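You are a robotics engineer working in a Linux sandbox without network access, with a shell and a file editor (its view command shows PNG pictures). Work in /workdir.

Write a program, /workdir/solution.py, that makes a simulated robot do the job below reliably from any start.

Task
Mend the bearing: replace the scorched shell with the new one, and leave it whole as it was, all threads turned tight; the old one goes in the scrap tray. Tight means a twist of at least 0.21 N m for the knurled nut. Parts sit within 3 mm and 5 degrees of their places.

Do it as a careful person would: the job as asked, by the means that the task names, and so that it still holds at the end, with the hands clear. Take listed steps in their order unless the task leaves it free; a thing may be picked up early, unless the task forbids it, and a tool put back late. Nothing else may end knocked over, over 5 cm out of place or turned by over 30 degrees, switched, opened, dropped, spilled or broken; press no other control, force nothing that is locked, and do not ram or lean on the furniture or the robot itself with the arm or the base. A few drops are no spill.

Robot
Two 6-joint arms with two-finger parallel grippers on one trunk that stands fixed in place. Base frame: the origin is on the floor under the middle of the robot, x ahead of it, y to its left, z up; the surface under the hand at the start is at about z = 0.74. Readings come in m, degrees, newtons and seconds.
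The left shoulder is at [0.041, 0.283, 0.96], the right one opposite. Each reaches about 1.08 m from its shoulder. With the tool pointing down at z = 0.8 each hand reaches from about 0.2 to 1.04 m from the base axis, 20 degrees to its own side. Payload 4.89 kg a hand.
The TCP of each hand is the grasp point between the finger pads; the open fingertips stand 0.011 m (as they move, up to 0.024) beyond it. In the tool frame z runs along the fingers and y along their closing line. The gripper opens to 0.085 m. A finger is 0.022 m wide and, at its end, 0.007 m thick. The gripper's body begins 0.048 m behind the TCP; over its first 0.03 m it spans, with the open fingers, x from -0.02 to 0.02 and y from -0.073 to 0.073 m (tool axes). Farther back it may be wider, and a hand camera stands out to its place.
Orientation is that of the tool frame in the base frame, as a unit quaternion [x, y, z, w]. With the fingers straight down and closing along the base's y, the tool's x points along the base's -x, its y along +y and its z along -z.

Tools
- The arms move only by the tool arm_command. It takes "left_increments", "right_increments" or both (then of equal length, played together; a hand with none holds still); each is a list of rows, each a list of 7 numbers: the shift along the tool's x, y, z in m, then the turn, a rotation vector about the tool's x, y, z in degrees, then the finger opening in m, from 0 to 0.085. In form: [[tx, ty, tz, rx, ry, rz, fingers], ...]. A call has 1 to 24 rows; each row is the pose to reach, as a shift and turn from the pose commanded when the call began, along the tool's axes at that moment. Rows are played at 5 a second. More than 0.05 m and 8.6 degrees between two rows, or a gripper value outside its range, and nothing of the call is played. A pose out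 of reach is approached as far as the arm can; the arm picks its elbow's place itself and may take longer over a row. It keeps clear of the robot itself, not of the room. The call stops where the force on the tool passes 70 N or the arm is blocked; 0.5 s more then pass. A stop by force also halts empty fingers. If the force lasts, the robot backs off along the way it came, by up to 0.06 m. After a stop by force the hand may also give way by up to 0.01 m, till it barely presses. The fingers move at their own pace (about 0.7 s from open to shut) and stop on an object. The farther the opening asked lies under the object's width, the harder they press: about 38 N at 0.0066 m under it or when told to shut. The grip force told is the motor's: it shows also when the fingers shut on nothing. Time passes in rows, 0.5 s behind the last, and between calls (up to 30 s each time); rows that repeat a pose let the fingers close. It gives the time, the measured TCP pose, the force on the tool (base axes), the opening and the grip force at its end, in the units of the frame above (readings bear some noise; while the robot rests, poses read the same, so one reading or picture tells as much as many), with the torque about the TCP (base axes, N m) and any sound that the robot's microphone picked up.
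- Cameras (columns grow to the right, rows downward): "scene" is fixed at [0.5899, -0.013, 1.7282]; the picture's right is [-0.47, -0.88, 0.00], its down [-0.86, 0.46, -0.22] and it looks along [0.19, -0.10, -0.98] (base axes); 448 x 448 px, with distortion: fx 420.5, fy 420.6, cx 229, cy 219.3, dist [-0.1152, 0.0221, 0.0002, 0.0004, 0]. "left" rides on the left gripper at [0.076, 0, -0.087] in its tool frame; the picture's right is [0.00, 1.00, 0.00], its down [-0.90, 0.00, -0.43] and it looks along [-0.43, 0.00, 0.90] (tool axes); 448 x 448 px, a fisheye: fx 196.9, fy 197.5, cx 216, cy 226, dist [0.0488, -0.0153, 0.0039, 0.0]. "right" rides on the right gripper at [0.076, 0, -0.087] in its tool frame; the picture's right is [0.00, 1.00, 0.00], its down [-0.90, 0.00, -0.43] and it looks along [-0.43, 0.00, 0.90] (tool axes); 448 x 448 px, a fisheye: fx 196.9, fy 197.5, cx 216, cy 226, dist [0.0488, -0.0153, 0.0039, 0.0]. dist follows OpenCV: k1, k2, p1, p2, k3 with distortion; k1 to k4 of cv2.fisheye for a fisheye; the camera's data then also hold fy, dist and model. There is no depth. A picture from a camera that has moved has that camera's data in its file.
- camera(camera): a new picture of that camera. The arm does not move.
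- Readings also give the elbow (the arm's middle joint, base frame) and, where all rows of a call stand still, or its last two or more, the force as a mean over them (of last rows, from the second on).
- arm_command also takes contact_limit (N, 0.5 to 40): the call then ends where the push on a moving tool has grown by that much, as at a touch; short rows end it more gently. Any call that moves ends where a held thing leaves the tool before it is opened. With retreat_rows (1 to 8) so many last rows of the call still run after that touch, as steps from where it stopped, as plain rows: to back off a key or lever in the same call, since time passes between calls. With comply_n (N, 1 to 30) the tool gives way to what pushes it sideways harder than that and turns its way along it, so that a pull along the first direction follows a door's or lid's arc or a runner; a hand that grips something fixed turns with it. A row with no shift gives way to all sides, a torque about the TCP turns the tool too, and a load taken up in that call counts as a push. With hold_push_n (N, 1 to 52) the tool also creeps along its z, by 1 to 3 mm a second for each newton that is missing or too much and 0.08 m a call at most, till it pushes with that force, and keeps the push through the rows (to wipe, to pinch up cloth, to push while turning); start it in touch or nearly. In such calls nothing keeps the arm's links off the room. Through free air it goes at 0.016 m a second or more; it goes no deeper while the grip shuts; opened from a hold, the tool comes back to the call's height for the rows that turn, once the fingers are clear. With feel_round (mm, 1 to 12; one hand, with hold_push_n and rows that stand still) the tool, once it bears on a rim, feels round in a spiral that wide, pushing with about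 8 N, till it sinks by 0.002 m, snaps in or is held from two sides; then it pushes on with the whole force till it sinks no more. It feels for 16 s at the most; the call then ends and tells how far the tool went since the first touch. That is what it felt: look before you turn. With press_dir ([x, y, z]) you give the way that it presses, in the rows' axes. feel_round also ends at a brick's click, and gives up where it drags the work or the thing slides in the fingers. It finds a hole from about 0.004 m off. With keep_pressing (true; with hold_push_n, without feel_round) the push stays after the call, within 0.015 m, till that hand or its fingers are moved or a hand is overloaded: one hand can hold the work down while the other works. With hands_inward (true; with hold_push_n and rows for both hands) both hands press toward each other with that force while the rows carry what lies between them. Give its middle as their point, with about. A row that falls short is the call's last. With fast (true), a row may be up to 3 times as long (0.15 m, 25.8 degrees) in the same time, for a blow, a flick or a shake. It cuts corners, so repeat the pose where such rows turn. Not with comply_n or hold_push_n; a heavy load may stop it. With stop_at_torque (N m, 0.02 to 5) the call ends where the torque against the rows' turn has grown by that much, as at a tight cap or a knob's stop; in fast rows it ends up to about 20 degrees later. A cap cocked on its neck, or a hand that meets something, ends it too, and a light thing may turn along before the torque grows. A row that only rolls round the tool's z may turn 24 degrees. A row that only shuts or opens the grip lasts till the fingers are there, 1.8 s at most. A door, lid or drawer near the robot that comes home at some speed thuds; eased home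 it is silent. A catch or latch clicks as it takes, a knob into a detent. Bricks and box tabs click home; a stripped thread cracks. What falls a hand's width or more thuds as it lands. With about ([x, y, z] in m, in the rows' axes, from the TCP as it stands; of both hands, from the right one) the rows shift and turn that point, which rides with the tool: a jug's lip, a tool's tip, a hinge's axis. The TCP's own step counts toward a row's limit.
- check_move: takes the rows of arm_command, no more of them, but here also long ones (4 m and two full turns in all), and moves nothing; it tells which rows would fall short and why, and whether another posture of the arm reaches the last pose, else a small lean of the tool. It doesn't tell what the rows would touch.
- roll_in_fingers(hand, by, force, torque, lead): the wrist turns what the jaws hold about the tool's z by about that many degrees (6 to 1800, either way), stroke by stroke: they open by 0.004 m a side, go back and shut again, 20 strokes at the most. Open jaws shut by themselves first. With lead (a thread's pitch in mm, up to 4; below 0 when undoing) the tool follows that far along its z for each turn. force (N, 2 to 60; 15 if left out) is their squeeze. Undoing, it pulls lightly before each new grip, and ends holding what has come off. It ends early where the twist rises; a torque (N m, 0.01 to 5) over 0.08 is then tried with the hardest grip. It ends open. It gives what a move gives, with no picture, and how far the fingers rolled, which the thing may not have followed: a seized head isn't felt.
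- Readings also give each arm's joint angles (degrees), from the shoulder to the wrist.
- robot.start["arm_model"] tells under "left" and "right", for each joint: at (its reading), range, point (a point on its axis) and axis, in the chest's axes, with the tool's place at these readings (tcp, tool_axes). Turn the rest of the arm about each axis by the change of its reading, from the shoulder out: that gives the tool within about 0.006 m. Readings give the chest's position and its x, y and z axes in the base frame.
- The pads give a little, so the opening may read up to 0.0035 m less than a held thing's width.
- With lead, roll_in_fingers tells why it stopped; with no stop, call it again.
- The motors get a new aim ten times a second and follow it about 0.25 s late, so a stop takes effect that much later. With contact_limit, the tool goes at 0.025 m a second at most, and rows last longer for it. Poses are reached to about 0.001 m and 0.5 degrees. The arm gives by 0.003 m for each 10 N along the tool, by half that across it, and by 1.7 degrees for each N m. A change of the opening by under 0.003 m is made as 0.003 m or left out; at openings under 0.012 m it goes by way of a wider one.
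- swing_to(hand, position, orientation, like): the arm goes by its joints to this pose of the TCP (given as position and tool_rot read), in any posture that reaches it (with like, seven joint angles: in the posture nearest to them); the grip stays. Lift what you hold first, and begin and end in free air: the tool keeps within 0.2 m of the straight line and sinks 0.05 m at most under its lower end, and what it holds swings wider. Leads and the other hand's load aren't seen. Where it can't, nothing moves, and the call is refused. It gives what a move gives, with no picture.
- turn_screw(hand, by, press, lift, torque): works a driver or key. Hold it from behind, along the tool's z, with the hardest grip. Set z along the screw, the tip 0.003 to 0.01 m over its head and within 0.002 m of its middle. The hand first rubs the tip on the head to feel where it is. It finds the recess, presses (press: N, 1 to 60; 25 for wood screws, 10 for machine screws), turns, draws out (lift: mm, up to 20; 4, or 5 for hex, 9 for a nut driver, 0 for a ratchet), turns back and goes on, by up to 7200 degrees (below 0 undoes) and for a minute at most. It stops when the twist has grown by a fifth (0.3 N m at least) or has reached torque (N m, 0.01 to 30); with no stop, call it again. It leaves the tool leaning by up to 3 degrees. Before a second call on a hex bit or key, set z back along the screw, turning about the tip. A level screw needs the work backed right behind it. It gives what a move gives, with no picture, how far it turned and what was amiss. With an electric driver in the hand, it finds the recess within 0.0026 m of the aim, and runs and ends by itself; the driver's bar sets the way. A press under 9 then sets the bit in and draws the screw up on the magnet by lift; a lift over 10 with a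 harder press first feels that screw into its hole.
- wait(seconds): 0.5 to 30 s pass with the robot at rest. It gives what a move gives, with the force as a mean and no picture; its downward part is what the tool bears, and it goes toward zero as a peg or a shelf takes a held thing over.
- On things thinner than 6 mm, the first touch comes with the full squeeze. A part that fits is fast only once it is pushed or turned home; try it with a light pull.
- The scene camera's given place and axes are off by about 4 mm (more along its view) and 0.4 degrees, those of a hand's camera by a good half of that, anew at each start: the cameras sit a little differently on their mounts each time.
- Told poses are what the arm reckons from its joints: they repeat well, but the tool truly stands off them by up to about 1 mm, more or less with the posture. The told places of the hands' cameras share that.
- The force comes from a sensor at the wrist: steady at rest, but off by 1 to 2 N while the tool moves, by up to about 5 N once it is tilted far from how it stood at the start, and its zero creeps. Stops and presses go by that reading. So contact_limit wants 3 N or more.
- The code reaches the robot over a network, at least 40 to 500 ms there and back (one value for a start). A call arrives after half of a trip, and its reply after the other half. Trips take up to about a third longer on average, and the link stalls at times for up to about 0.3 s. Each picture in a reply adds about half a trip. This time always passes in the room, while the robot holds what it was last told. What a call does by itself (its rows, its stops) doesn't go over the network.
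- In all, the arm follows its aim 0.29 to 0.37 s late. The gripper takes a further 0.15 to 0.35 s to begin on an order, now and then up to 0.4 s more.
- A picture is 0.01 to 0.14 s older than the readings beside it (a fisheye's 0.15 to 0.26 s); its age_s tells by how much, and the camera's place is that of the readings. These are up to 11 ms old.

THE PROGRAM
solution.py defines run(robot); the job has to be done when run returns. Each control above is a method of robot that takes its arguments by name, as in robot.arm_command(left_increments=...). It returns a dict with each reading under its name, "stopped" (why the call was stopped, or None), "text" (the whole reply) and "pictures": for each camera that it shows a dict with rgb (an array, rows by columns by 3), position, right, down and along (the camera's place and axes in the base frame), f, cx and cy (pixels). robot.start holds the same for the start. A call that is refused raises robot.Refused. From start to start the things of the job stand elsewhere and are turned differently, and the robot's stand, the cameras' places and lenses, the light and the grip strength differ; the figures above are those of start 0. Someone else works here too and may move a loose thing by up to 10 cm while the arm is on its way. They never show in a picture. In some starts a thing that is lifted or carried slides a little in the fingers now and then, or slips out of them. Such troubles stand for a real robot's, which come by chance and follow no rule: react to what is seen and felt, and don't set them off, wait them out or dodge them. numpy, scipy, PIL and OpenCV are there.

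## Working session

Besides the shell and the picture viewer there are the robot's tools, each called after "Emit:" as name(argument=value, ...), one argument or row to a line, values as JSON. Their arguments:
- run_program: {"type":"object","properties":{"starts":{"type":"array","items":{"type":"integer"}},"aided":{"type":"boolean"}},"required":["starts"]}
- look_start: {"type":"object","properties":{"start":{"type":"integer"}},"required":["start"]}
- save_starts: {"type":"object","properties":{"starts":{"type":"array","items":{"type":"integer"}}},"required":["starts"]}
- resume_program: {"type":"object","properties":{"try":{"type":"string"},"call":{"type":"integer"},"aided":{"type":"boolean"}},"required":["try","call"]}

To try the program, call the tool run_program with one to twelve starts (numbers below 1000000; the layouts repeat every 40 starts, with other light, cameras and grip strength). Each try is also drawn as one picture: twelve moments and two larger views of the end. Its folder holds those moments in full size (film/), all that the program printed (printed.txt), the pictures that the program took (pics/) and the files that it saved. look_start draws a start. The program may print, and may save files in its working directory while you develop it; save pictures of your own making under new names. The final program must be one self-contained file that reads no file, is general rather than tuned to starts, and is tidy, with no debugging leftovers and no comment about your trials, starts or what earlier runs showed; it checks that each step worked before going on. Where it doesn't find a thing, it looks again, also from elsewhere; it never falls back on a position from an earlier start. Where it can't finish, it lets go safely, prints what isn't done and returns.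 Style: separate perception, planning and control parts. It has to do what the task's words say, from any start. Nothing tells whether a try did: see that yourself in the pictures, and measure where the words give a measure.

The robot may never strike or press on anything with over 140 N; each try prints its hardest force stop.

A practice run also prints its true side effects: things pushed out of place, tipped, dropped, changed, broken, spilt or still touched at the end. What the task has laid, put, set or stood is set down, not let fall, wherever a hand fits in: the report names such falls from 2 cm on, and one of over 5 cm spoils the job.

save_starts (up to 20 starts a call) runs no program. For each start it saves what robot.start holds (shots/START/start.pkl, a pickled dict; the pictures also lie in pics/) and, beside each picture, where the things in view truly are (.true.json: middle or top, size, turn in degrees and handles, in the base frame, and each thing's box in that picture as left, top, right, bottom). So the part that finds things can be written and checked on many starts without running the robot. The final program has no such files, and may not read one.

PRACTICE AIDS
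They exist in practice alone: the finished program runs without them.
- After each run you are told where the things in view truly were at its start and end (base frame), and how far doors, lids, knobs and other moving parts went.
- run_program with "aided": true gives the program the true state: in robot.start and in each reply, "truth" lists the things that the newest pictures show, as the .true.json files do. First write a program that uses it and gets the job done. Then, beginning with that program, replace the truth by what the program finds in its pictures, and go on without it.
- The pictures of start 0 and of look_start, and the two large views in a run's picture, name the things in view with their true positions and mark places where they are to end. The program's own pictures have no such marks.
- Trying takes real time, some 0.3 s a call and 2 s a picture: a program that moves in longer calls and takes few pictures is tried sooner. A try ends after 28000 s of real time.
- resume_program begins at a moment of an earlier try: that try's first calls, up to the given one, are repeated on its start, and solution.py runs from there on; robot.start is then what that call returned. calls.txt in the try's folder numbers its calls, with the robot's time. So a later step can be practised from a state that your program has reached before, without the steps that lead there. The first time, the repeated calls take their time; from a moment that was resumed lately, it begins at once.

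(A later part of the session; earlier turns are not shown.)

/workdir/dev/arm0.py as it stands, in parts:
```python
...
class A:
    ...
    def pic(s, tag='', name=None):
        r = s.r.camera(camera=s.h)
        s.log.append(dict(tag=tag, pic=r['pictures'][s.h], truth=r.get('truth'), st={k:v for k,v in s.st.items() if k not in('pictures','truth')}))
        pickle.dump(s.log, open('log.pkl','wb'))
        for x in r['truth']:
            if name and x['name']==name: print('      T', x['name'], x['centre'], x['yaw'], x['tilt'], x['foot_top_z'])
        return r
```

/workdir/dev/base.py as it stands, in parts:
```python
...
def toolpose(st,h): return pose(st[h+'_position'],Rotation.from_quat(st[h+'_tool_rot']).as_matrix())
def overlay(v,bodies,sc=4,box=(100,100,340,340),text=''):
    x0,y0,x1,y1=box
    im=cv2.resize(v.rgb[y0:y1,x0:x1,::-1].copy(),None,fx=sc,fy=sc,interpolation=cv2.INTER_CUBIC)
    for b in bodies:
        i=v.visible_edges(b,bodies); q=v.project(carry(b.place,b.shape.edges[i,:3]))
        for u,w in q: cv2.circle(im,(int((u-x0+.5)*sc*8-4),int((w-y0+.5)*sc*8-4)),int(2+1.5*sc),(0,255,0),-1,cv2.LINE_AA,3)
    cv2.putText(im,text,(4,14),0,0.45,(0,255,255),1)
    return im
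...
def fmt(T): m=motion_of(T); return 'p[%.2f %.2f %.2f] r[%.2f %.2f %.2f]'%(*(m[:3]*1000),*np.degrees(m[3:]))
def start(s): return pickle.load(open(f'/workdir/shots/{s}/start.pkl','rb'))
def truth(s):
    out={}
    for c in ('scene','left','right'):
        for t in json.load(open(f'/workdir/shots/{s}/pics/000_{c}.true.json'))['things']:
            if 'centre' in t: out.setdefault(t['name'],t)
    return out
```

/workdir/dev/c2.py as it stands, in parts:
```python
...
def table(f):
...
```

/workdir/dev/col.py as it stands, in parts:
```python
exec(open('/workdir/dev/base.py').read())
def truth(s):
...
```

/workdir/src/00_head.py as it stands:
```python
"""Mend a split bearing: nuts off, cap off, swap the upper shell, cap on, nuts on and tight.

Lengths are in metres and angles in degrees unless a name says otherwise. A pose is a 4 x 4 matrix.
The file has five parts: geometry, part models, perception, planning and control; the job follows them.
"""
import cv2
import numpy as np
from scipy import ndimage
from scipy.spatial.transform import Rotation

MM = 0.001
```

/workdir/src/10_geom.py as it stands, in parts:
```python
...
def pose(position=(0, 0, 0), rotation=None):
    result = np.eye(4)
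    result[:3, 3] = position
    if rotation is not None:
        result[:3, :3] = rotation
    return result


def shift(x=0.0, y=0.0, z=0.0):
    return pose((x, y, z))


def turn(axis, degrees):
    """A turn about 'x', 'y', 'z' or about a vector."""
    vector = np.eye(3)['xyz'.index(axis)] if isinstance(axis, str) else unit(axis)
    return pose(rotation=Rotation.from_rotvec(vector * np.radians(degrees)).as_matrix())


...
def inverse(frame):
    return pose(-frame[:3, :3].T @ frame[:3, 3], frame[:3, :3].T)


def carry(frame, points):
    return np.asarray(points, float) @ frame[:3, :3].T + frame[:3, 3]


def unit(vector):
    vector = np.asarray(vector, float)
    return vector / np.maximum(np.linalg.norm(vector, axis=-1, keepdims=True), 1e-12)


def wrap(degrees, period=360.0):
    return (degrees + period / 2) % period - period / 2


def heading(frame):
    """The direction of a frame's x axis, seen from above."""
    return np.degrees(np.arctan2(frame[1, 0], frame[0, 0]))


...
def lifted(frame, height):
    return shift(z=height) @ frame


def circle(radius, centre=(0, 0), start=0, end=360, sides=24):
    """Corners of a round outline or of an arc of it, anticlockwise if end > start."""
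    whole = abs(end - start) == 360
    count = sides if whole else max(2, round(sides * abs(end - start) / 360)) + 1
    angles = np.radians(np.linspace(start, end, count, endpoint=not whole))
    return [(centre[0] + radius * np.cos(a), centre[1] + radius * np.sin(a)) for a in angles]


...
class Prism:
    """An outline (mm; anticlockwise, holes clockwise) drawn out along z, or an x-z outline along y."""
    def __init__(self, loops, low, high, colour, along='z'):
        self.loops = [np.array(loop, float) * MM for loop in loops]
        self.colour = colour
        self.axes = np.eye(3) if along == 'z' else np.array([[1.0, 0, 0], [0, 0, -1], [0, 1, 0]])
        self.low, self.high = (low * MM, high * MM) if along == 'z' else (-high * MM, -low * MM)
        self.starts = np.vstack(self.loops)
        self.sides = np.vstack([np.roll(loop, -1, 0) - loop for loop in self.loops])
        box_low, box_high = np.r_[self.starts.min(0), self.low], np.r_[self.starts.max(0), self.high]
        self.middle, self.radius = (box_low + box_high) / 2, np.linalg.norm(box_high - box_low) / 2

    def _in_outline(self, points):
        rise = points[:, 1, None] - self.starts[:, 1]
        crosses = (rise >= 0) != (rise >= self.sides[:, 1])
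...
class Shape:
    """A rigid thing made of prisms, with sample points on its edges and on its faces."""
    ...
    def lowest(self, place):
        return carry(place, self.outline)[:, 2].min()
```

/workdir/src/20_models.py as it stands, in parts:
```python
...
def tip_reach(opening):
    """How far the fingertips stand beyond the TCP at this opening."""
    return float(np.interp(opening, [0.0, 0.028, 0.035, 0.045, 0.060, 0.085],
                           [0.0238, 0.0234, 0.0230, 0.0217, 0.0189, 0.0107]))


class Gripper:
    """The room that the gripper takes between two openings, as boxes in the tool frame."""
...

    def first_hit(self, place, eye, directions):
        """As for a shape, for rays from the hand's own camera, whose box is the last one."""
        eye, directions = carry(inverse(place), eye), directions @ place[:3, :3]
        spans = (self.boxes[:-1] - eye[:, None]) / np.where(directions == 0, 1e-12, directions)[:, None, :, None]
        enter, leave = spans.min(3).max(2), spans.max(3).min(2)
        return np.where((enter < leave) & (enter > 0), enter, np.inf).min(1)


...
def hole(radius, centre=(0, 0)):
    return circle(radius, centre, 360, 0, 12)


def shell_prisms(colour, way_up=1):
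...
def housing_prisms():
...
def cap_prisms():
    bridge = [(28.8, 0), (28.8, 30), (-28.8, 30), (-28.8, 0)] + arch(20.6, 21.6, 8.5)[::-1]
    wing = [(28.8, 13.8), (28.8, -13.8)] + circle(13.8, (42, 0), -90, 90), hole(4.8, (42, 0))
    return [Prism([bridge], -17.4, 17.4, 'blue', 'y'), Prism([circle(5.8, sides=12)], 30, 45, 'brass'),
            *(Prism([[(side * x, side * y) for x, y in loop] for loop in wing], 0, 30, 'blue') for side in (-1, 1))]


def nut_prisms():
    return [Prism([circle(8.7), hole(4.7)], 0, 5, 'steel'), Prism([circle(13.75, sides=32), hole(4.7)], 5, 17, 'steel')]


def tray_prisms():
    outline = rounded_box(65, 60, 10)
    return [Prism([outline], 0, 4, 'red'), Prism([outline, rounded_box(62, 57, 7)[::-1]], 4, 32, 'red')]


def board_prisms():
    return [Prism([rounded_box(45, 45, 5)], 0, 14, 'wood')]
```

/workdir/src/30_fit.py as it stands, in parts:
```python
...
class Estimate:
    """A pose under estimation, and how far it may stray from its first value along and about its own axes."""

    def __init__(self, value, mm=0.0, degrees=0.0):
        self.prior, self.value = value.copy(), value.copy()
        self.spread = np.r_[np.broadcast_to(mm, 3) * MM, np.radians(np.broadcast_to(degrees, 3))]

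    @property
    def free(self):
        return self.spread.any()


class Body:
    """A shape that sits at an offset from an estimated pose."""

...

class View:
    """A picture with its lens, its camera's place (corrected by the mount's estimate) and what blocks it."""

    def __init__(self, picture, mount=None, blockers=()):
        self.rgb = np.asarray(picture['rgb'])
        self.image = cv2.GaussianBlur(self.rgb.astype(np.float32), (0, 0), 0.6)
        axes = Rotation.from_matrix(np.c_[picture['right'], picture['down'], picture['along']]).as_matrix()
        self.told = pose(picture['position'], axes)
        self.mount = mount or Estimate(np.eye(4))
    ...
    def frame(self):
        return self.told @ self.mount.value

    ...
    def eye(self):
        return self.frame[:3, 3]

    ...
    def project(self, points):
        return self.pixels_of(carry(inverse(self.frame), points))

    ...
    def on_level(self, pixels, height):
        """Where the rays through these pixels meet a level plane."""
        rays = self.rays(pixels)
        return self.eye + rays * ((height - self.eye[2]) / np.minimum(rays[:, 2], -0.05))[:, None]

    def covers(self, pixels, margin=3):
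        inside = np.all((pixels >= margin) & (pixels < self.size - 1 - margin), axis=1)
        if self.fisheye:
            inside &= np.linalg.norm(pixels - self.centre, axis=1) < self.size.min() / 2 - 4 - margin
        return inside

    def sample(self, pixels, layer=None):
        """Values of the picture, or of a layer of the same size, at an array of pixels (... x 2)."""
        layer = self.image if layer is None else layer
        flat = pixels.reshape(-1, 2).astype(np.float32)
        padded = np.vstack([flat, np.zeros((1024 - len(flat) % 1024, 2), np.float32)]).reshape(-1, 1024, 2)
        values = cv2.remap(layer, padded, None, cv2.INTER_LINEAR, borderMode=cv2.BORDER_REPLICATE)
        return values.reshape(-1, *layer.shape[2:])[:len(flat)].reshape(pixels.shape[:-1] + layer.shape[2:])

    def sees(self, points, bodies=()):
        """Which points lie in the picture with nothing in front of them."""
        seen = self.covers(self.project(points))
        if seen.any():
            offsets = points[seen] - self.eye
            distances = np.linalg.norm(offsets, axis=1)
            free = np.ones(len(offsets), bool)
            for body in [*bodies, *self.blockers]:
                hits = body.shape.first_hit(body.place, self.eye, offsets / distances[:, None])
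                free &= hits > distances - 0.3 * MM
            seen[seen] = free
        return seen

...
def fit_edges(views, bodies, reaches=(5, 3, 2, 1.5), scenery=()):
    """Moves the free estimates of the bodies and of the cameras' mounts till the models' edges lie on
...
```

View /workdir/view/a.png

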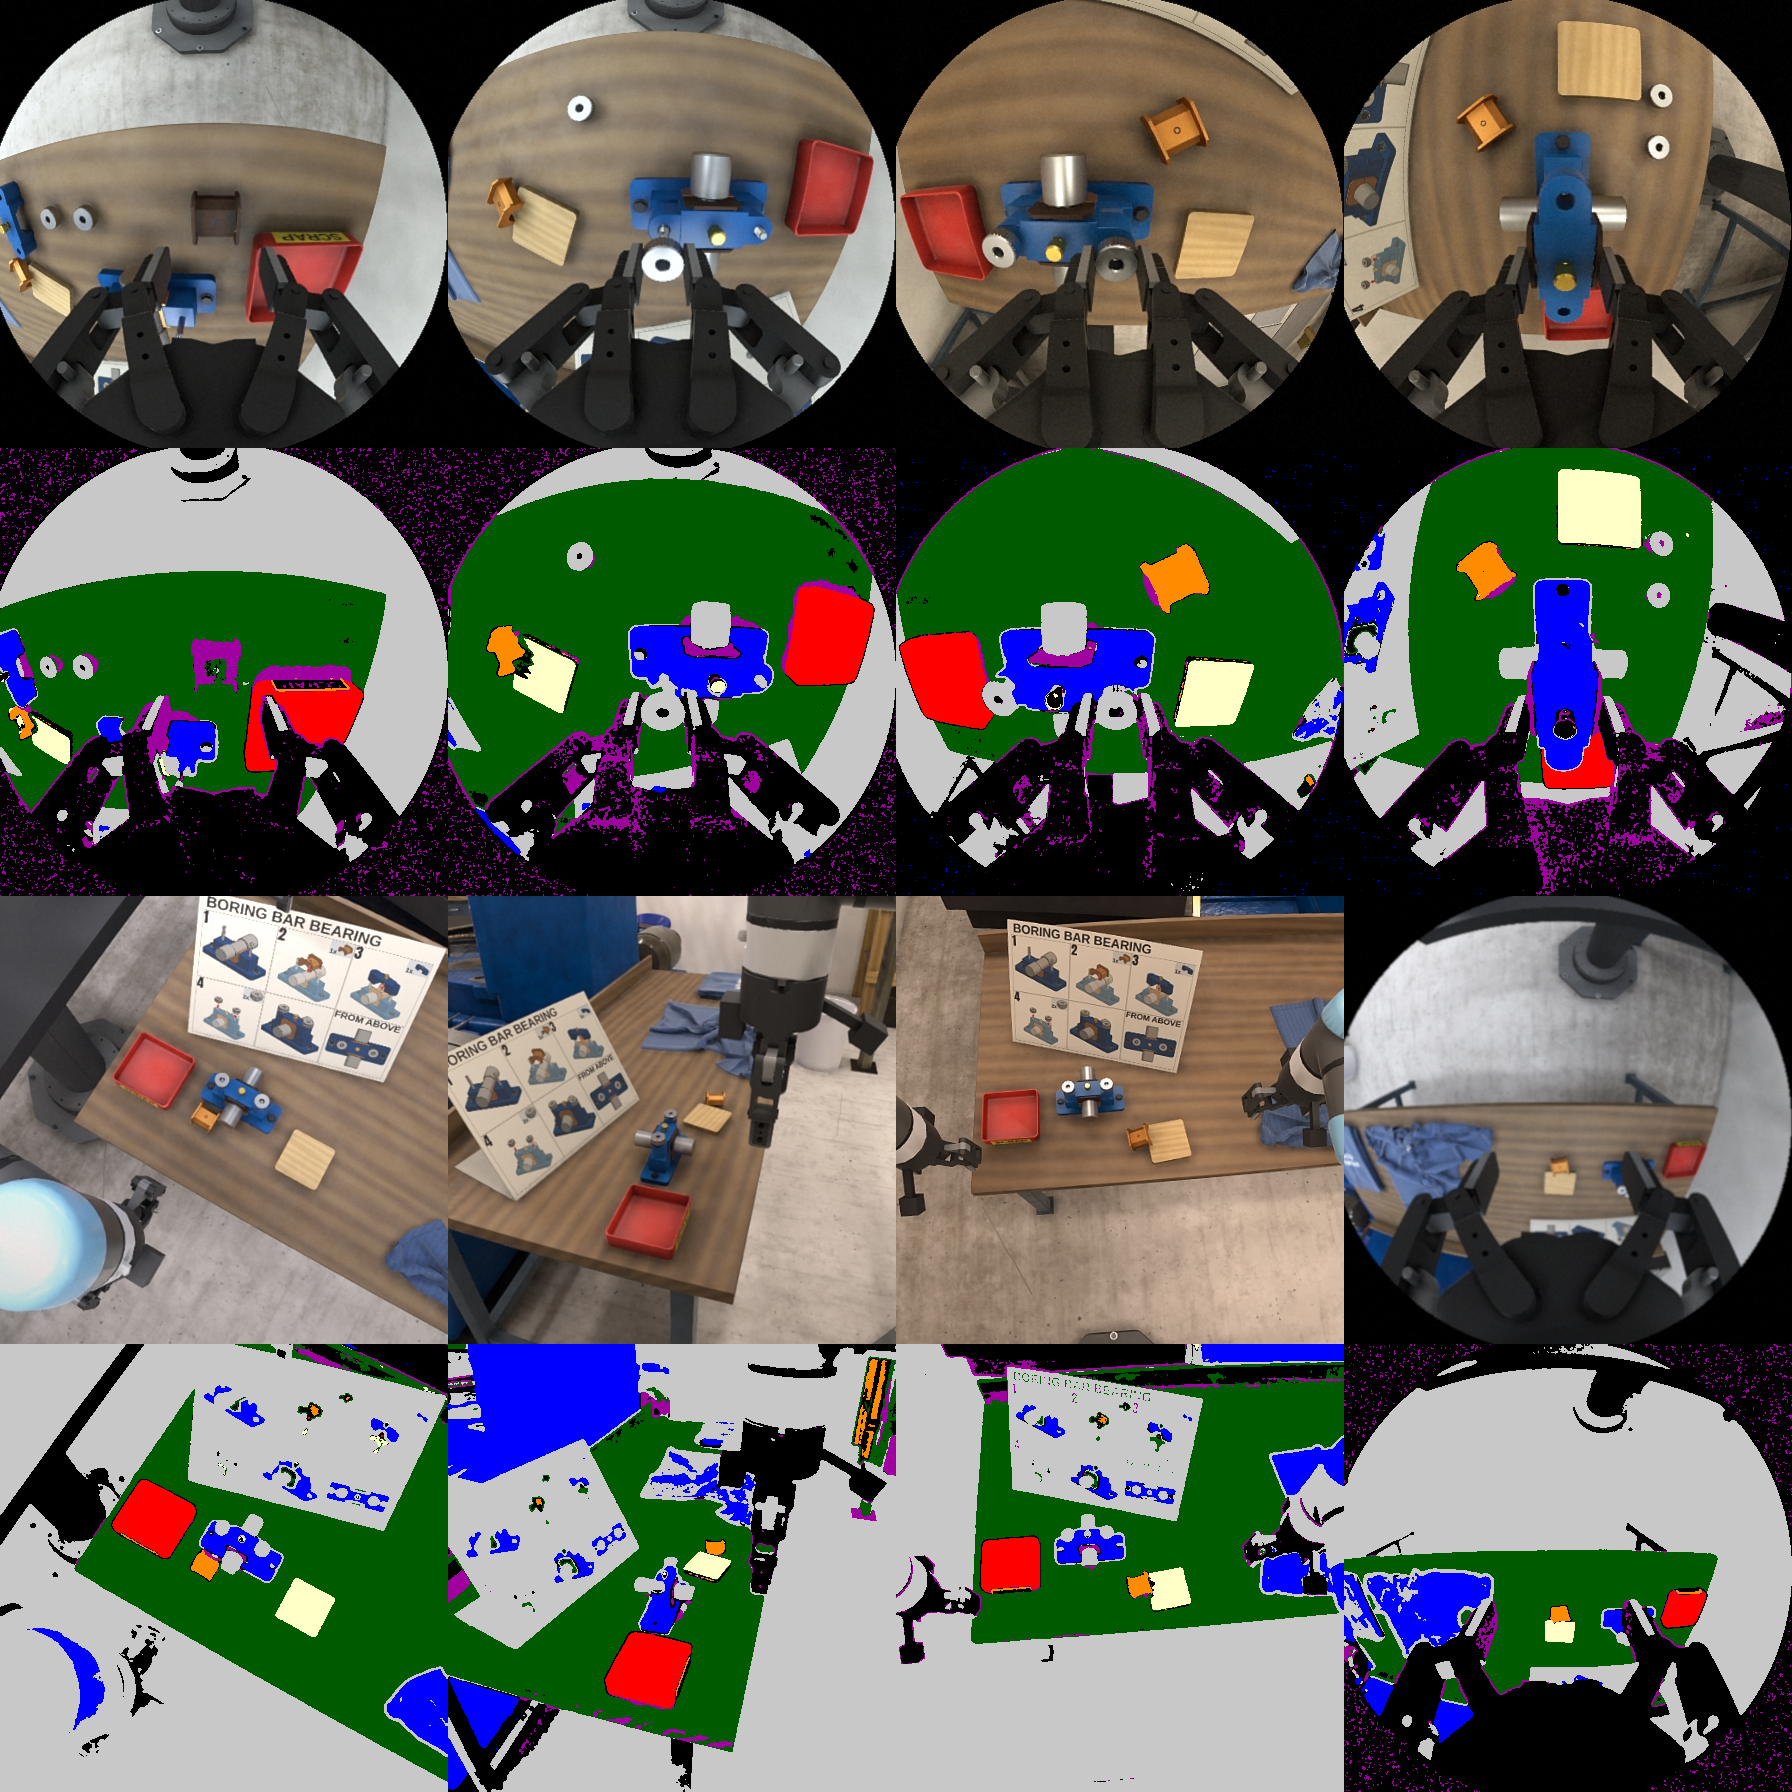

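```bash
cd /workdir; cat > src/25_kinds.py <<'E'


PAD_HALF_WIDTH = 11 * MM
Grasp = namedtuple('Grasp', 'tool width opening cost')
Grasp.__doc__ = "The tool's pose in a part's frame, the width gripped, the opening to come in with, and a cost."


def strip(start, end, count=13):
    return np.linspace(start, end, count)


def grasps_across(shape, closing, width, contacts, pitches, depths, sideways=(0,), cost=0.0):
    """Grasps that close along one axis of a part on the contact points given (mm, in the plane between the
    pads). Pitch 0 comes from above; depth is how far the fingertips pass the middle of the contacts."""
    closing, contacts = unit(closing), np.asarray(contacts, float) * MM
    width, opening = width * MM, width * MM + 13 * MM
    fingers, grasps = Gripper(width + 2 * MM, opening), []
    for pitch, depth, aside, flip in product(pitches, depths, sideways, (1, -1)):
        inward = turn(closing, pitch)[:3, :3] @ (0, 0, -1.0)
        across = np.cross(closing, inward)
        tips = contacts.mean(0) + (depth * inward + aside * across) * MM
        tool = pose(tips - tip_reach(width) * inward, np.c_[flip * across, flip * closing, inward])
        on_pad = contacts[((contacts - tips) @ inward < 0) & (np.abs((contacts - tips) @ across) < PAD_HALF_WIDTH)]
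        purchase = np.linalg.norm(np.ptp(on_pad, axis=0)) if len(on_pad) else 0.0
        if purchase > 6 * MM and fingers.clearance(tool, shape.outline) > 0.5 * MM:
            grasps.append(Grasp(tool, width, opening, cost + 10 * MM / purchase + abs(aside) / 20))
    return grasps


class Kind:
    """A kind of thing: its shape, telling colour, symmetry about z, the ways it can rest, and its grasps."""

    def __init__(self, prisms, colour, period, spacing=2, other_rests=(), grasps=lambda shape: []):
        self.shape, self.colour, self.period = Shape(prisms, spacing * MM), colour, period
        self.rests = [self.grounded(way) for way in (np.eye(4), *other_rests)]
        self.grasps = grasps(self.shape)
        painted = self.shape.points[self.shape.colours == colour]
        self.hull = painted[ConvexHull(painted, qhull_options='QJ').vertices]

    def grounded(self, way):
        """The thing turned this way, with its middle over the origin and its lowest point on z = 0."""
        middle = carry(way, self.shape.middle)
        return shift(-middle[0], -middle[1], -self.shape.lowest(way)) @ way

    def twins(self, place):
        """The poses that look the same as this one."""
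        return [place @ turn('z', angle) for angle in range(0, 360, self.period)]


def shell_grasps(shape):
    flange = [(x, 0, z) for x in range(-24, 25, 3) for z in range(1, 29, 3)
              if np.hypot(x, z) > 15.2 and abs(x) + z < 46]
    over_shaft = [(x, 0, z) for x in (-8, 0, 8) for z in (20, 22, 28)]
    grasps = grasps_across(shape, (0, 1, 0), 44.9, over_shaft, [0], [3.5])
    grasps += grasps_across(shape, (0, 1, 0), 44.9, flange, range(0, 360, 15), (-4, 2, 8), (-8, 0, 8), 0.3)
    grasps += grasps_across(shape, (1, 0, 0), 40.0, [(0, y, z) for y in (-9, 9) for z in (1, 5, 12)], (0, 180), [2.5],
                            cost=0.6)
    for end in (-20.6, 20.6):
        grasps += grasps_across(shape, (1, 0, 0), 49.6, strip((0, end, 0), (0, end, 21)), range(0, 360, 15),
                                (0, 6), (-6, 0, 6), 1.0)
    return grasps


def cap_grasps(shape):
    oiler = strip((0, 0, 31), (0, 0, 45))
    grasps = grasps_across(shape, (1, 0, 0), 12.9, oiler, [0], [6])
    grasps += grasps_across(shape, (0, 1, 0), 12.9, oiler, [0], [6], cost=0.4)
    face = [(x, 0, z) for x in range(-27, 28, 3) for z in range(1, 30, 3) if abs(x) > 21 or z > 22]
    return grasps + grasps_across(shape, (0, 1, 0), 34.8, face, range(0, 360, 15), (2, 8), cost=1.5)


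def nut_grasps(shape):
    knurl = strip((0, 0, 5), (0, 0, 17))
    grasps = [grasp._replace(tool=turn('z', angle) @ grasp.tool) for angle in range(0, 180, 15)
              for grasp in grasps_across(shape, (0, 1, 0), 28.0, knurl, [0], [7.5])]
    return grasps + grasps_across(shape, (0, 1, 0), 28.0, knurl, range(0, 360, 10), (-1, 2, 5), (-6, -3, 0, 3, 6), 0.5)


SHELL_RESTS = turn('y', 90), turn('x', 90), turn('x', 180)
HOUSING = Kind(housing_prisms(), 'blue', 180, 2.5)
NEW_SHELL = Kind(shell_prisms('bronze'), 'bronze', 180, 2, SHELL_RESTS, shell_grasps)
OLD_SHELL = Kind(shell_prisms('scorched'), 'scorched', 180, 2, SHELL_RESTS, shell_grasps)
CAP = Kind(cap_prisms(), 'blue', 180, 2, [turn('x', 90)], cap_grasps)
NUT = Kind(nut_prisms(), 'steel', 15, 1.5, [turn('y', 90), turn('y', 180)], nut_grasps)
TRAY = Kind(tray_prisms(), 'red', 180, 4)
BOARD = Kind(board_prisms(), 'wood', 90, 4)
BEARING = Kind(housing_prisms() + shell_prisms('scorched') + cap_prisms()
               + nut_prisms(-42, 30) + nut_prisms(42, 30), 'blue', 180, 2.5)
E
python - <<'E'
import re
p='/workdir/src/20_models.py'; s=open(p).read()
s=s.replace('''def nut_prisms():
    return [Prism([circle(8.7), hole(4.7)], 0, 5, 'steel'), Prism([circle(13.75, sides=32), hole(4.7)], 5, 17, 'steel')]
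''','''def nut_prisms(x=0, foot=0):
    return [Prism([circle(radius, (x, 0), sides=sides), hole(4.7, (x, 0))], foot + low, foot + high, 'steel')
            for radius, sides, low, high in ((8.7, 24, 0, 5), (13.75, 32, 5, 17))]
''')
s=s.replace('''    def first_hit(self, place, eye, directions):
        """As for a shape''','''    def corners(self):
        return np.array([corner for box in self.boxes for corner in product(*box)])

    def clearance(self, tool, points):
        """The least distance from the gripper to any of the points; below zero if one lies inside it."""
        return box_clearance(self.boxes, carry(inverse(tool), points))

    def first_hit(self, place, eye, directions):
        """As for a shape''')
open(p,'w').write(s)
p='/workdir/src/10_geom.py'; s=open(p).read()
s=s.replace('''def circle(radius,''','''def box_clearance(boxes, points):
    """The least distance from any of the boxes (n x 3 x 2) to any of the points; below zero inside a box."""
    beyond = np.maximum(boxes[:, :, 0] - points[:, None], points[:, None] - boxes[:, :, 1])
    distances = np.linalg.norm(np.maximum(beyond, 0), axis=2) + np.minimum(beyond.max(2, initial=-1), 0)
    return distances.min(initial=1.0)


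def circle(radius,''')
s=s.replace('''        self.middle, self.radius = (box_low + box_high) / 2, np.linalg.norm(box_high - box_low) / 2
''','''        self.middle, self.radius = (box_low + box_high) / 2, np.linalg.norm(box_high - box_low) / 2
        self.corners = np.array([(*(start + share * side), level) for start, side in zip(self.starts, self.sides)
                                 for share in (0, 0.5) for level in (self.low, self.high)]) @ self.axes.T
''')
open(p,'w').write(s)
p='/workdir/src/00_head.py'; s=open(p).read()
s=s.replace('import cv2\n','from collections import namedtuple\nfrom itertools import product\n\nimport cv2\n').replace('from scipy.spatial.transform','from scipy.spatial import ConvexHull\nfrom scipy.spatial.transform')
open(p,'w').write(s)
E
time python - <<'E'
exec(open('dev/base.py').read())
for n in 'HOUSING NEW_SHELL CAP NUT TRAY BOARD BEARING'.split():
    k=eval(n); print(n,len(k.shape.edges),len(k.shape.points),len(k.hull),len(k.grasps), [ (fmt(g.tool),round(g.cost,2)) for g in sorted(k.grasps,key=lambda g:g.cost)[:3]])
print(fmt(NEW_SHELL.grasps[0].tool),NEW_SHELL.grasps[0].cost)
E
```

```text
HOUSING 3110 2104 120 0 []
NEW_SHELL 787 558 77 944 [('p[9.70 0.00 6.61] r[0.00 -45.00 -0.00]', np.float64(0.52)), ('p[9.70 0.00 6.61] r[68.88 -0.00 -166.30]', np.float64(0.52)), ('p[-9.70 0.00 6.61] r[0.00 45.00 0.00]', np.float64(0.52))]
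CAP 1482 1076 165 90 [('p[0.00 0.00 55.62] r[127.28 127.28 0.00]', np.float64(0.78)), ('p[0.00 0.00 55.62] r[127.28 -127.28 0.00]', np.float64(0.78)), ('p[0.00 0.00 55.62] r[0.00 180.00 0.00]', np.float64(1.18))]
NUT 732 340 133 744 [('p[0.00 0.00 26.90] r[0.00 180.00 0.00]', np.float64(0.83)), ('p[0.00 0.00 26.90] r[180.00 0.00 0.00]', np.float64(0.83)), ('p[0.00 0.00 26.90] r[23.49 -178.46 -0.00]', np.float64(0.83))]
TRAY 788 1012 134 0 []
BOARD 272 330 90 0 []
BEARING 5144 3028 136 0 []
p[0.00 0.00 41.55] r[0.00 180.00 0.00] 0.5590169943749475
real	0m2.864s
user	0m2.796s
sys	0m0.116s
```

```bash
cd /workdir; python - <<'E'
p='/workdir/src/30_fit.py'; s=open(p).read()
old=s[s.index('class View:'):s.index('    @property\n    def frame(self):')]
new='''def log_colours(image):
    """Redness, yellowness and brightness; differences in these hardly depend on a camera's gain or cast."""
    red, green, blue = np.moveaxis(np.log(image + 8.0), 2, 0)
    return np.dstack([red - green, green - blue, green])


def table_tint(rgb):
    """The colour of the wooden table: the warmest of the large, mildly coloured areas of a wide view."""
    colours = log_colours(cv2.GaussianBlur(np.asarray(rgb, np.float32), (0, 0), 0.8)).reshape(-1, 3)
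    colours = colours[(np.abs(colours[:, 0] - colours[:, 1]) < 0.22) & (np.abs(colours[:, 2] - 4.7) < 0.7)]
    warmth, levels = colours[:, 0] + colours[:, 1], np.arange(-0.4, 1.1, 0.02)
    counts = ndimage.gaussian_filter1d(np.histogram(warmth, levels)[0].astype(float), 1.2)
    peaks = (counts == ndimage.maximum_filter1d(counts, 5)) & (counts > 0.08 * counts.max())
    return np.median(colours[np.abs(warmth - levels[:-1][peaks][-1] - 0.01) < 0.04], axis=0)


def colour_masks(image, tint):
    """The pixels that have each of the colours which tell the things apart."""
    redness, yellowness, brightness = np.moveaxis(log_colours(image) - tint, 2, 0)
    plain = (np.abs(redness) < 0.04) & (np.abs(yellowness) < 0.04) & (np.abs(brightness) < 0.5)
    brightness = brightness - (np.median(brightness[plain]) if plain.sum() > 1000 else 0.0)
    warmth, skew = redness + yellowness, redness - yellowness
    blue = (redness < -0.3) & (yellowness < -0.33)
    return {'table': (np.abs(warmth + 0.01) < 0.15) & (np.abs(skew) < 0.12) & (brightness > -0.9) & (brightness < 0.27),
            'wood': (warmth > -0.12) & (warmth < 0.25) & (skew < 0.03) & (brightness >= 0.27),
            'bronze': (yellowness > 0.2) & (redness > 0.06) & (skew < 0),
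            'red': (redness > 0.3) & (yellowness < 0.5 * redness),
            'blue': blue,
            'steel': (warmth <= -0.15) & ~blue & (brightness > -0.7),
            'scorched': (brightness < -0.55) & (warmth > -0.22) & (redness < 0.3) & (yellowness < 0.2)}


class View:
    """A picture with its lens, its camera's place (corrected by the mount's estimate) and what blocks it."""

    def __init__(self, picture, tint, mount, blockers=()):
        self.image = cv2.GaussianBlur(np.asarray(picture['rgb'], np.float32), (0, 0), 0.6)
        self.masks = colour_masks(self.image, tint)
        axes = Rotation.from_matrix(np.c_[picture['right'], picture['down'], picture['along']]).as_matrix()
        self.told = pose(picture['position'], axes)
        self.mount, self.blockers = mount, list(blockers)
        self.focal = np.array([picture['f'], picture.get('fy', picture['f'])], float)
        self.centre = np.array([picture['cx'], picture['cy']], float)
        self.fisheye = picture.get('model') == 'fisheye'
        self.dist = np.r_[np.asarray(picture.get('dist', ()), float), np.zeros(5)][:5]
        self.size = np.array(self.image.shape[1::-1])
        self.hidden = self._hidden_pixels()

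    def _hidden_pixels(self):
        columns, rows = np.meshgrid(*(np.arange(1.5, length, 4) for length in self.size))
        pixels = np.c_[columns.ravel(), rows.ravel()]
        hidden = ~self.covers(pixels, 0)
        rays = self.rays(pixels[~hidden])
        hits = [body.shape.first_hit(body.place, self.eye, rays) for body in self.blockers]
        hidden[~hidden] = np.isfinite(np.min(hits + [np.full(len(rays), np.inf)], axis=0))
        return cv2.resize(hidden.reshape(rows.shape).astype(np.uint8), tuple(self.size), interpolation=0) > 0

'''
s=s.replace(old,new)
s=s.replace('''    def sees(self, points, bodies=()):''','''    def shows(self, mask, points):
        """For each point, whether it lies in the picture on a pixel of the mask."""
        pixels = self.project(points)
        columns, rows = np.clip(np.round(pixels), 0, self.size - 1).astype(int).T
        return mask[rows, columns] & self.covers(pixels, 0) & ((points - self.eye) @ self.frame[:3, 2] > 0)

    def scale(self, point):
        """Pixels for each metre at a point."""
        return self.focal[0] / np.linalg.norm(point - self.eye)

    def silhouette(self, bodies, colour=None, margin=2):
        """A mask of the bodies, or of those of their pieces that have a colour."""
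        mask = np.zeros(self.hidden.shape, np.uint8)
        for body in bodies:
            for prism in body.shape.prisms:
                corners = carry(body.place, prism.corners)
                if colour in (None, prism.colour) and ((corners - self.eye) @ self.frame[:3, 2]).min() > 0:
                    cv2.fillConvexPoly(mask, cv2.convexHull(np.round(self.project(corners)).astype(np.int32)), 1)
        return cv2.dilate(mask, disc(margin)) > 0

    def sees(self, points, bodies=()):''')
s=s.replace('''    def sample(self, pixels, layer=None):
        """Values of the picture, or of a layer of the same size, at an array of pixels (... x 2)."""
        layer = self.image if layer is None else layer
''','''    def sample(self, pixels):
        """The picture's colours at an array of pixels (... x 2)."""
''').replace('''cv2.remap(layer, padded''','''cv2.remap(self.image, padded''').replace('''        return values.reshape(-1, *layer.shape[2:])[:len(flat)].reshape(pixels.shape[:-1] + layer.shape[2:])''','''        return values.reshape(-1, 3)[:len(flat)].reshape(*pixels.shape[:-1], 3)''')
s=s.replace('''def log_colours(image):''','''def disc(radius):
    size = 2 * int(round(radius)) + 1
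    return cv2.getStructuringElement(cv2.MORPH_ELLIPSE, (size, size))


def log_colours(image):''')
open(p,'w').write(s)
E
cat > src/35_find.py <<'E'


# ======================================================================================================
# Perception: finding things, and the bare parts of the table
# ======================================================================================================

Sighting = namedtuple('Sighting', 'place score')
Patch = namedtuple('Patch', 'centre extents on_table')
Patch.__doc__ = 'A patch of one colour: its middle pixel, how far it extends in each direction, and its surroundings.'
DIRECTIONS = np.array(circle(1.0, sides=16))
LEVEL_FREEDOM, FULL_FREEDOM = ((8, 8, 0), (0, 0, 15)), (8, 15)
BOARD_HEIGHT = 14 * MM


def find_patches(view, kind, known, table):
    """Patches of a kind's colour and about its size, which none of the known bodies accounts for."""
    mask = view.masks[kind.colour] & ~view.hidden & ~view.silhouette(known, kind.colour)
    scale = view.focal[0] / max(view.eye[2] - table, 0.1)
    mask = cv2.morphologyEx(mask.astype(np.uint8), cv2.MORPH_OPEN, disc(1))
    mask = cv2.morphologyEx(mask, cv2.MORPH_CLOSE, disc(0.07 * kind.shape.radius * scale))
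    explained = view.hidden | view.silhouette(known)
    patches = []
    for contour in cv2.findContours(mask, cv2.RETR_LIST, cv2.CHAIN_APPROX_SIMPLE)[0]:
        centre, radius = cv2.minEnclosingCircle(contour)
        expected = kind.shape.radius * view.scale(view.on_level(centre, table)[0])
        if cv2.contourArea(contour, True) < 0 and 0.35 * expected < radius < 1.7 * expected:
            inside = cv2.fillConvexPoly(np.zeros_like(mask), cv2.convexHull(contour), 1)
            ring = (cv2.dilate(inside, disc(3 + 0.15 * radius)) > cv2.dilate(inside, disc(2))) & ~explained
            on_table = ((view.masks['table'] | view.masks['wood'])[ring].sum() + 10) / (ring.sum() + 10)
            patches.append(Patch(np.array(centre), (contour[:, 0] @ DIRECTIONS.T).max(0) + 0.5, on_table))
    return patches


def match_outline(view, kind, patch, ways, levels):
    """Poses, each a way of lying on one of the levels, ranked by how well their outline matches a patch's."""
    ways = np.array([lifted(way, level) for level in levels for way in ways])
    middles = ways[:, :3, :3] @ kind.shape.middle + ways[:, :3, 3]
    hulls = (kind.hull - kind.shape.middle) @ ways[:, :3, :3].transpose(0, 2, 1)
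    pixels = np.tile(patch.centre, (len(ways), 1))
    for _ in range(2):
        centres = view.on_level(pixels, middles[:, 2])
        outlines = view.project((hulls + centres[:, None]).reshape(-1, 3)).reshape(len(ways), -1, 2)
        gaps = patch.extents - (outlines @ DIRECTIONS.T).max(1)
        steps = gaps @ DIRECTIONS * 2 / len(DIRECTIONS)
        pixels = pixels + steps
    misfits = np.abs(gaps - steps @ DIRECTIONS.T).mean(1) / patch.extents.mean()
    ways[:, :3, 3] += view.on_level(pixels, middles[:, 2]) - middles
    return [Sighting(ways[k], max(0.0, 1 - 3 * misfits[k])) for k in np.argsort(misfits)]


def ways_of_lying(kind, how):
    """Poses on z = 0: 'upright', on any other of its faces ('toppled'), 'leaning', or 'anyhow'."""
    turns = [turn('z', angle) for angle in range(0, 360, 15)]
    own = turns[:kind.period // 15]
    if how == 'upright':
        return [way @ kind.rests[0] for way in own]
    if how == 'toppled':
        return [way @ rest for rest in kind.rests[1:] for way in turns]
    tilts = (20,) if how == 'leaning' else (45, 75, 105, 135, 160)
    return [kind.grounded(towards @ turn('y', tilt) @ way) for tilt in tilts for towards in turns[::2]
            for way in own[::1 if how == 'leaning' else 2]]


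def colour_agreement(view, kind, place, known):
    """The share of a thing's visible upper faces that has the thing's colour in the picture."""
    shape = kind.shape
    points, normals = carry(place, shape.points), shape.normals @ place[:3, :3].T
    chosen = (shape.colours == kind.colour) & (normals[:, 2] > 0.3) & ((unit(view.eye - points) * normals).sum(1) > 0.2)
    points = (points + 0.3 * MM * normals)[chosen]
    points = points[view.sees(points, [Body(shape, place), *known])]
    return view.shows(view.masks[kind.colour], points).sum() / max(len(points), 8)


def refine(kind, place, views, known, freedom, reaches=(5, 3, 2, 1.5)):
    """Fits a pose to the pictures; its score tells how well their edges and colours bear it out."""
    middle = pose(carry(place, kind.shape.middle))
    body = Body(kind.shape, Estimate(middle, *freedom), inverse(middle) @ place)
    for view in views:
        view.mount.restart()
    edges = fit_edges(views, [body], reaches, known)
    return Sighting(body.place, edges * min(1.0, 0.3 + colour_agreement(views[0], kind, body.place, known)))


def rough_sightings(view, kind, known, table):
    """Where things of a kind seem to stand in a wide view, the likeliest first."""
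    sightings = []
    for patch in find_patches(view, kind, known, table):
        best = match_outline(view, kind, patch, ways_of_lying(kind, 'upright'), [table])[0]
        steepness = -unit(best.place[:3, 3] - view.eye)[2]
        if patch.on_table > 0.3 and steepness > 0.35:
            colour = colour_agreement(view, kind, best.place, known)
            sightings.append(Sighting(best.place, (0.2 + best.score) * (0.2 + colour) * min(1.0, 0.3 + patch.on_table)))
    return sorted(sightings, key=lambda sighting: -sighting.score)


def find_pose(kind, views, known, table, near, radius):
    """The best pose, however it lies, for a thing that shows in the first view close to a point."""
    view, best = views[0], Sighting(None, 0.0)
    patches = [(np.linalg.norm(view.on_level(patch.centre, near[2])[0] - near), patch)
               for patch in find_patches(view, kind, known, table) if patch.on_table > 0.2]
    patches = [patch for distance, patch in sorted(patches, key=lambda entry: entry[0]) if distance < radius][:3]
    loose = bool(kind.grasps)
    stages = (('upright', 3), ('leaning', 6), ('toppled', 4), ('anyhow', 10)) if loose else (('upright', 3),)
    for how, count in stages:
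        level = how in ('upright', 'toppled')
        for patch in patches:
            ray = view.rays(patch.centre)
            reach = min([body.shape.first_hit(body.place, view.eye, ray)[0] for body in known], default=np.inf)
            under = {table, table + BOARD_HEIGHT, max(table, view.eye[2] + ray[0, 2] * reach)} if loose else {table}
            for guess in match_outline(view, kind, patch, ways_of_lying(kind, how), under)[:count]:
                place, score = refine(kind, guess.place, views, known, LEVEL_FREEDOM if level else FULL_FREEDOM)
                sunk = max(0.0, table - kind.shape.lowest(place) - 2 * MM)
                score *= (1.0 if level else 0.93) * np.exp(-sunk / (15 * MM))
                if score > best.score:
                    best = Sighting(place, score)
        if best.score > kind.clear_score:
            break
    return best


class TableMap:
    """Which parts of the table have been seen bare, and what unknown things may stand on the rest."""

    CELL = 5 * MM
    CORNER = np.array([0.0, -0.9])
    SLOPE, TALLEST = 2.0, 0.28

    def __init__(self):
        self.evidence = np.zeros((280, 360))
        self.centres = self.CORNER + self.CELL * (np.indices(self.evidence.shape).reshape(2, -1).T + 0.5)
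        self.clutter = self.inland = np.zeros(self.evidence.shape)

    def add(self, view, known, table):
        """Weighs a picture in; near views count for more than far ones, and new ones for more than old."""
        points = np.c_[self.centres, np.full(len(self.centres), table)]
        offsets = points - view.eye
        distances = np.linalg.norm(offsets, axis=1)
        seen = (-offsets[:, 2] > 0.45 * distances) & view.shows(~view.hidden & ~view.silhouette(known, None, 3), points)
        votes = np.where(view.shows(view.masks['table'], points[seen]), 1, -1) * (view.focal[0] / distances[seen]) ** 2
        old = self.evidence.ravel()[seen]
        self.evidence.ravel()[seen] = old * (1 - 0.6 * np.minimum(1, np.abs(votes) / (np.abs(old) + 1))) + votes
        bare = cv2.morphologyEx((self.evidence > 0).astype(np.uint8), cv2.MORPH_OPEN, disc(3))
        pieces, count = ndimage.label(cv2.dilate(bare, disc(4)))
        if count:
            largest = bare * (pieces == 1 + np.bincount(pieces.ravel())[1:].argmax())
            top = cv2.fillConvexPoly(np.zeros_like(bare), cv2.convexHull(cv2.findNonZero(largest)), 1)
            self.inland = self.CELL * ndimage.distance_transform_edt(top)
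            covered = cv2.morphologyEx((self.evidence < 0).astype(np.uint8), cv2.MORPH_OPEN, disc(3))
            depth = self.CELL * ndimage.distance_transform_edt(covered)
            self.clutter = np.minimum(self.SLOPE * depth, self.TALLEST) * (self.inland > 0.02)

    def at(self, layer, points):
        cells = np.clip(((points[..., :2] - self.CORNER) / self.CELL).astype(int), 0, np.array(layer.shape) - 1)
        return layer[cells[..., 0], cells[..., 1]]

    def room(self, bodies):
        """For each cell, how far it lies from the bodies and from all that is not bare table."""
        taken = cv2.morphologyEx((self.evidence <= 0).astype(np.uint8), cv2.MORPH_OPEN, np.ones((2, 2), np.uint8))
        for body in bodies:
            cells = ((carry(body.place, body.shape.outline)[:, 1::-1] - self.CORNER[::-1]) / self.CELL).astype(np.int32)
            cv2.fillConvexPoly(taken, cv2.convexHull(cells), 1)
        return self.CELL * ndimage.distance_transform_edt((taken == 0) & (self.inland > 0))
E
python - <<'E'
p='/workdir/src/30_fit.py'; s=open(p).read()
s=s.replace('''        return self.spread.any()
''','''        return self.spread.any()

    def restart(self):
        self.value = self.prior.copy()
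''')
s=s.replace('''        return self.eye + rays * ((height - self.eye[2]) / np.minimum(rays[:, 2], -0.05))[:, None]''','''        return self.eye + rays * ((height - self.eye[2]) / np.minimum(rays[:, 2], -0.05))[:, None]''')
open(p,'w').write(s)
p='/workdir/src/35_find.py'; s=open(p).read()
s=s.replace("/ patch.extents.mean()","/ patch.extents.mean()")
open(p,'w').write(s)
p='/workdir/src/25_kinds.py'; s=open(p).read()
s=s.replace("        self.grasps = grasps(self.shape)\n","        self.grasps = grasps(self.shape)\n        self.clear_score = 0.7\n")
open(p,'w').write(s)
p='/workdir/dev/base.py'; s=open(p).read()
s=s.replace("v.rgb[y0:y1,x0:x1,::-1].copy()","v.rgb[y0:y1,x0:x1,::-1].copy()")
s+='''
def mkview(pic,tint=None,mount=None,st=None,h=None):
    bl=[Body(Gripper(st[h+'_width']),toolpose(st,h))] if h in('left','right') else []
    v=View(pic,table_tint(pic['rgb']) if tint is None else tint,mount or Estimate(np.eye(4)),bl); v.rgb=np.asarray(pic['rgb']); return v
'''
open(p,'w').write(s)
E
cat > dev/f1.py <<'E'
exec(open('dev/base.py').read())
for s in range(40):
    st=start(s); T=truth(s); o='%2d'%s; t0=time.time()
    v=mkview(st['pictures']['scene']); known=[]
    for kind,name in ((BEARING,'bearing cap'),(TRAY,'scrap tray'),(BOARD,'parts board'),(NEW_SHELL,'new shell')):
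        r=rough_sightings(v,kind,known,0.74)
        if not r: o+=' | %s none'%name[:5]; continue
        known.append(Body(kind.shape,r[0].place))
        e=(r[0].place[:2,3]-T[name]['centre'][:2])*1000 if name in T else [99,99]
        o+=' | %s %3.0f %3.0f y%3.0f %.2f (%s)'%(name[:5],*e,wrap(heading(r[0].place)-T.get(name,{'yaw':0})['yaw'],kind.period),r[0].score,' '.join('%.2f'%x.score for x in r[1:3]))
    print(o,'%.1fs'%(time.time()-t0))
E
python dev/f1.py
```

```text
 0 | beari   4   2 y  0 1.36 (0.05) | scrap   5   3 y  0 1.40 () | parts   6   2 y -3 1.20 () | new s   6   3 y 79 1.19 () 0.1s
 1 | beari  -1   3 y  0 1.36 (0.16 0.09) | scrap  -1   4 y  0 1.39 () | parts  -1   1 y  0 1.38 () | new s  -1   4 y -1 1.20 () 0.1s
 2 | beari  -4   6 y  0 1.34 (0.61) | scrap  99  99 y  0 1.38 () | parts  99  99 y  0 1.41 () | new s  -5   3 y 77 0.88 () 0.1s
 3 | beari   5   7 y  0 1.33 () | scrap   6   9 y  0 1.40 () | parts   8   5 y  0 1.40 () | new s  11   6 y -2 0.77 () 0.1s
 4 | beari  -2   2 y  0 1.29 () | scrap  -0   3 y  0 1.39 () | parts   1   1 y  6 1.23 () | new s  -1   1 y  1 1.27 () 0.1s
 5 | beari   2   7 y  0 1.33 () | scrap  99  99 y-90 1.39 () | parts   8  -1 y -4 0.75 () | new s   7   5 y  2 1.35 () 0.1s
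 6 | beari  11   4 y  0 1.35 (0.05) | scrap  14   4 y  0 1.41 () | parts  16   8 y  0 0.93 () | new s  13   4 y  4 1.12 () 0.1s
 7 | beari  -1  10 y  0 1.39 () | scrap   0  11 y  0 1.40 () | parts  -0   8 y  0 1.41 () | new s  -1  11 y-85 0.86 () 0.1s
 8 | beari   2   4 y  0 1.29 (0.58 0.19) | scrap   4   4 y  0 1.40 () | parts   4   0 y -7 1.16 () | new s   5   1 y-82 1.21 () 0.1s
 9 | beari   3  10 y  0 1.37 (0.08 0.06) | scrap   5  10 y  0 1.40 () | parts  -1  13 y -3 0.91 () | new s   3   8 y -6 1.19 () 0.1s
10 | beari   1   1 y  0 1.34 (0.68 0.10) | scrap   1   0 y  0 1.39 () | parts  99  99 y  0 1.36 () | new s  -1   2 y-89 0.88 () 0.1s
11 | beari  -2   5 y  0 1.39 (0.13 0.06) | scrap  -1   6 y  0 1.40 () | parts  -3   4 y  4 1.25 () | new s  -1   3 y 10 1.26 () 0.1s
12 | beari   3   1 y  0 1.33 (0.70) | scrap   6   1 y  0 1.40 () | parts   4   1 y  0 1.38 () | new s   3   1 y-86 0.84 () 0.1s
13 | beari   0  -2 y  0 1.37 (0.31 0.07) | scrap  -0  -1 y  0 1.39 () | parts   1  -4 y  0 1.40 () | new s  -1  -1 y-84 0.90 () 0.1s
14 | beari  -6   3 y  0 1.33 (0.43 0.13) | scrap  -6   5 y  0 1.39 () | parts  -6   2 y  7 1.18 () | new s  -7   4 y  1 1.22 () 0.1s
15 | beari -10   5 y  0 1.35 (0.07) | scrap  -9   8 y  0 1.37 () | parts   1  -0 y  6 0.64 () | new s  -2   2 y-87 1.13 () 0.1s
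16 | beari  -1  -3 y  0 1.38 (0.58) | scrap  -0  -3 y  0 1.40 () | parts   1  -5 y -1 1.35 () | new s   1  -4 y 80 1.23 () 0.1s
17 | beari   8  -7 y  0 1.39 (0.05) | scrap   9  -5 y  0 1.39 () | parts  10  -9 y  0 1.40 () | new s   8  -6 y  4 1.01 () 0.1s
18 | beari   5   3 y  0 1.37 (0.16 0.07) | scrap   7   2 y  0 1.34 () | parts  99  99 y  0 1.26 () | new s   8   1 y 79 1.17 () 0.1s
19 | beari   1   9 y  0 1.37 () | scrap   3  11 y  0 1.39 () | parts   1   9 y  0 1.40 () | new s  -0   9 y 80 0.83 () 0.1s
20 | beari   3  -7 y  0 1.35 (0.32) | scrap   5  -7 y  0 1.40 () | parts   4  -8 y  0 1.35 () | new s   0  -5 y  2 1.03 () 0.1s
21 | beari  -7  -1 y  0 1.36 (0.46 0.08) | scrap  -7  -1 y  0 1.40 () | parts  -6  -2 y  7 1.04 () | new s  -6   2 y-88 1.10 () 0.1s
22 | beari   0   2 y  0 1.37 () | scrap  -0   3 y  0 1.37 () | parts   1  -0 y  0 1.41 () | new s  -1   2 y-82 1.09 () 0.1s
23 | beari   8   3 y  0 1.25 () | scrap   8   4 y  0 1.39 () | parts  12   1 y  0 1.36 () | new s   8   3 y  2 1.17 () 0.1s
24 | beari  -2   6 y  0 1.17 () | scrap  -2   4 y  0 1.40 () | parts  -1  -4 y -4 0.86 () | new s   2  -1 y-89 1.05 () 0.1s
25 | beari   3   3 y  0 1.33 (0.45 0.10) | scrap   5   5 y  0 1.38 () | parts   6   1 y -4 1.31 () | new s   7   0 y 90 1.08 () 0.1s
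26 | beari   6   3 y  0 0.79 (0.29) | scrap   3  -2 y  0 1.41 () | parts   7  -8 y -2 1.09 () | new s   4  -4 y -2 0.55 () 0.1s
27 | beari  18   2 y  0 1.37 (0.73 0.70) | scrap  18   2 y  0 1.39 () | parts  19  -0 y  0 1.39 () | new s  18   1 y -3 1.14 () 0.1s
28 | beari  -1   1 y  0 1.21 (0.06) | scrap   3  -0 y  0 1.40 () | parts   6   0 y  0 1.34 () | new s  -0   0 y -3 1.01 () 0.1s
29 | beari   5  11 y  0 1.03 () | scrap   8   8 y  0 1.39 () | parts   9   7 y  0 1.30 () | new s   7   8 y 76 1.08 () 0.1s
30 | beari  -4   5 y  0 1.36 () | scrap  -4   7 y  0 1.40 () | parts  -4   5 y  6 1.14 () | new s -19   8 y  4 0.14 (0.11) 0.1s
31 | beari   4   2 y  0 1.35 () | scrap  99  99 y-90 1.38 () | parts   5  -2 y  3 1.03 () | new s   6  -1 y-80 1.19 () 0.1s
32 | beari  -9  -7 y  0 1.36 (0.33) | scrap  -8  -7 y  0 1.41 () | parts  -6  -8 y  0 1.39 () | new s  -8  -9 y-87 0.86 () 0.1s
33 | beari  -7  -4 y  0 1.30 (0.35) | scrap  -5  -2 y  0 1.40 () | parts  -4  -5 y  0 1.37 () | new s  -8  -5 y  1 0.97 () 0.1s
34 | beari   7  -1 y  0 1.35 (0.05) | scrap   9   1 y  0 1.37 () | parts   9  -4 y  0 1.37 () | new s   4  -1 y-10 1.07 () 0.1s
35 | beari   0  -2 y  0 1.36 () | scrap  -0  -1 y  0 1.38 () | parts   2  -5 y  0 1.41 () | new s  -1  -2 y 83 1.07 (0.05) 0.1s
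36 | beari   8   9 y  0 1.38 (0.39 0.10) | scrap   8  10 y  0 1.38 () | parts   9   9 y  0 1.41 () | new s   7   9 y 78 0.86 () 0.1s
37 | beari   8   3 y  0 1.36 (0.36) | scrap   7   4 y  0 1.39 () | parts  10   1 y  0 1.40 () | new s   7   3 y  1 1.24 () 0.1s
38 | beari -14   1 y  0 1.35 (0.87 0.60) | scrap -14   1 y  0 1.40 () | parts  99  99 y 15 1.15 () | new s -13   1 y 84 1.20 () 0.1s
39 | beari   2  -3 y  0 1.35 (0.21) | scrap   3  -1 y  0 1.38 () | parts   7 -10 y -2 0.80 () | new s   4  -4 y -7 1.15 () 0.1s
```

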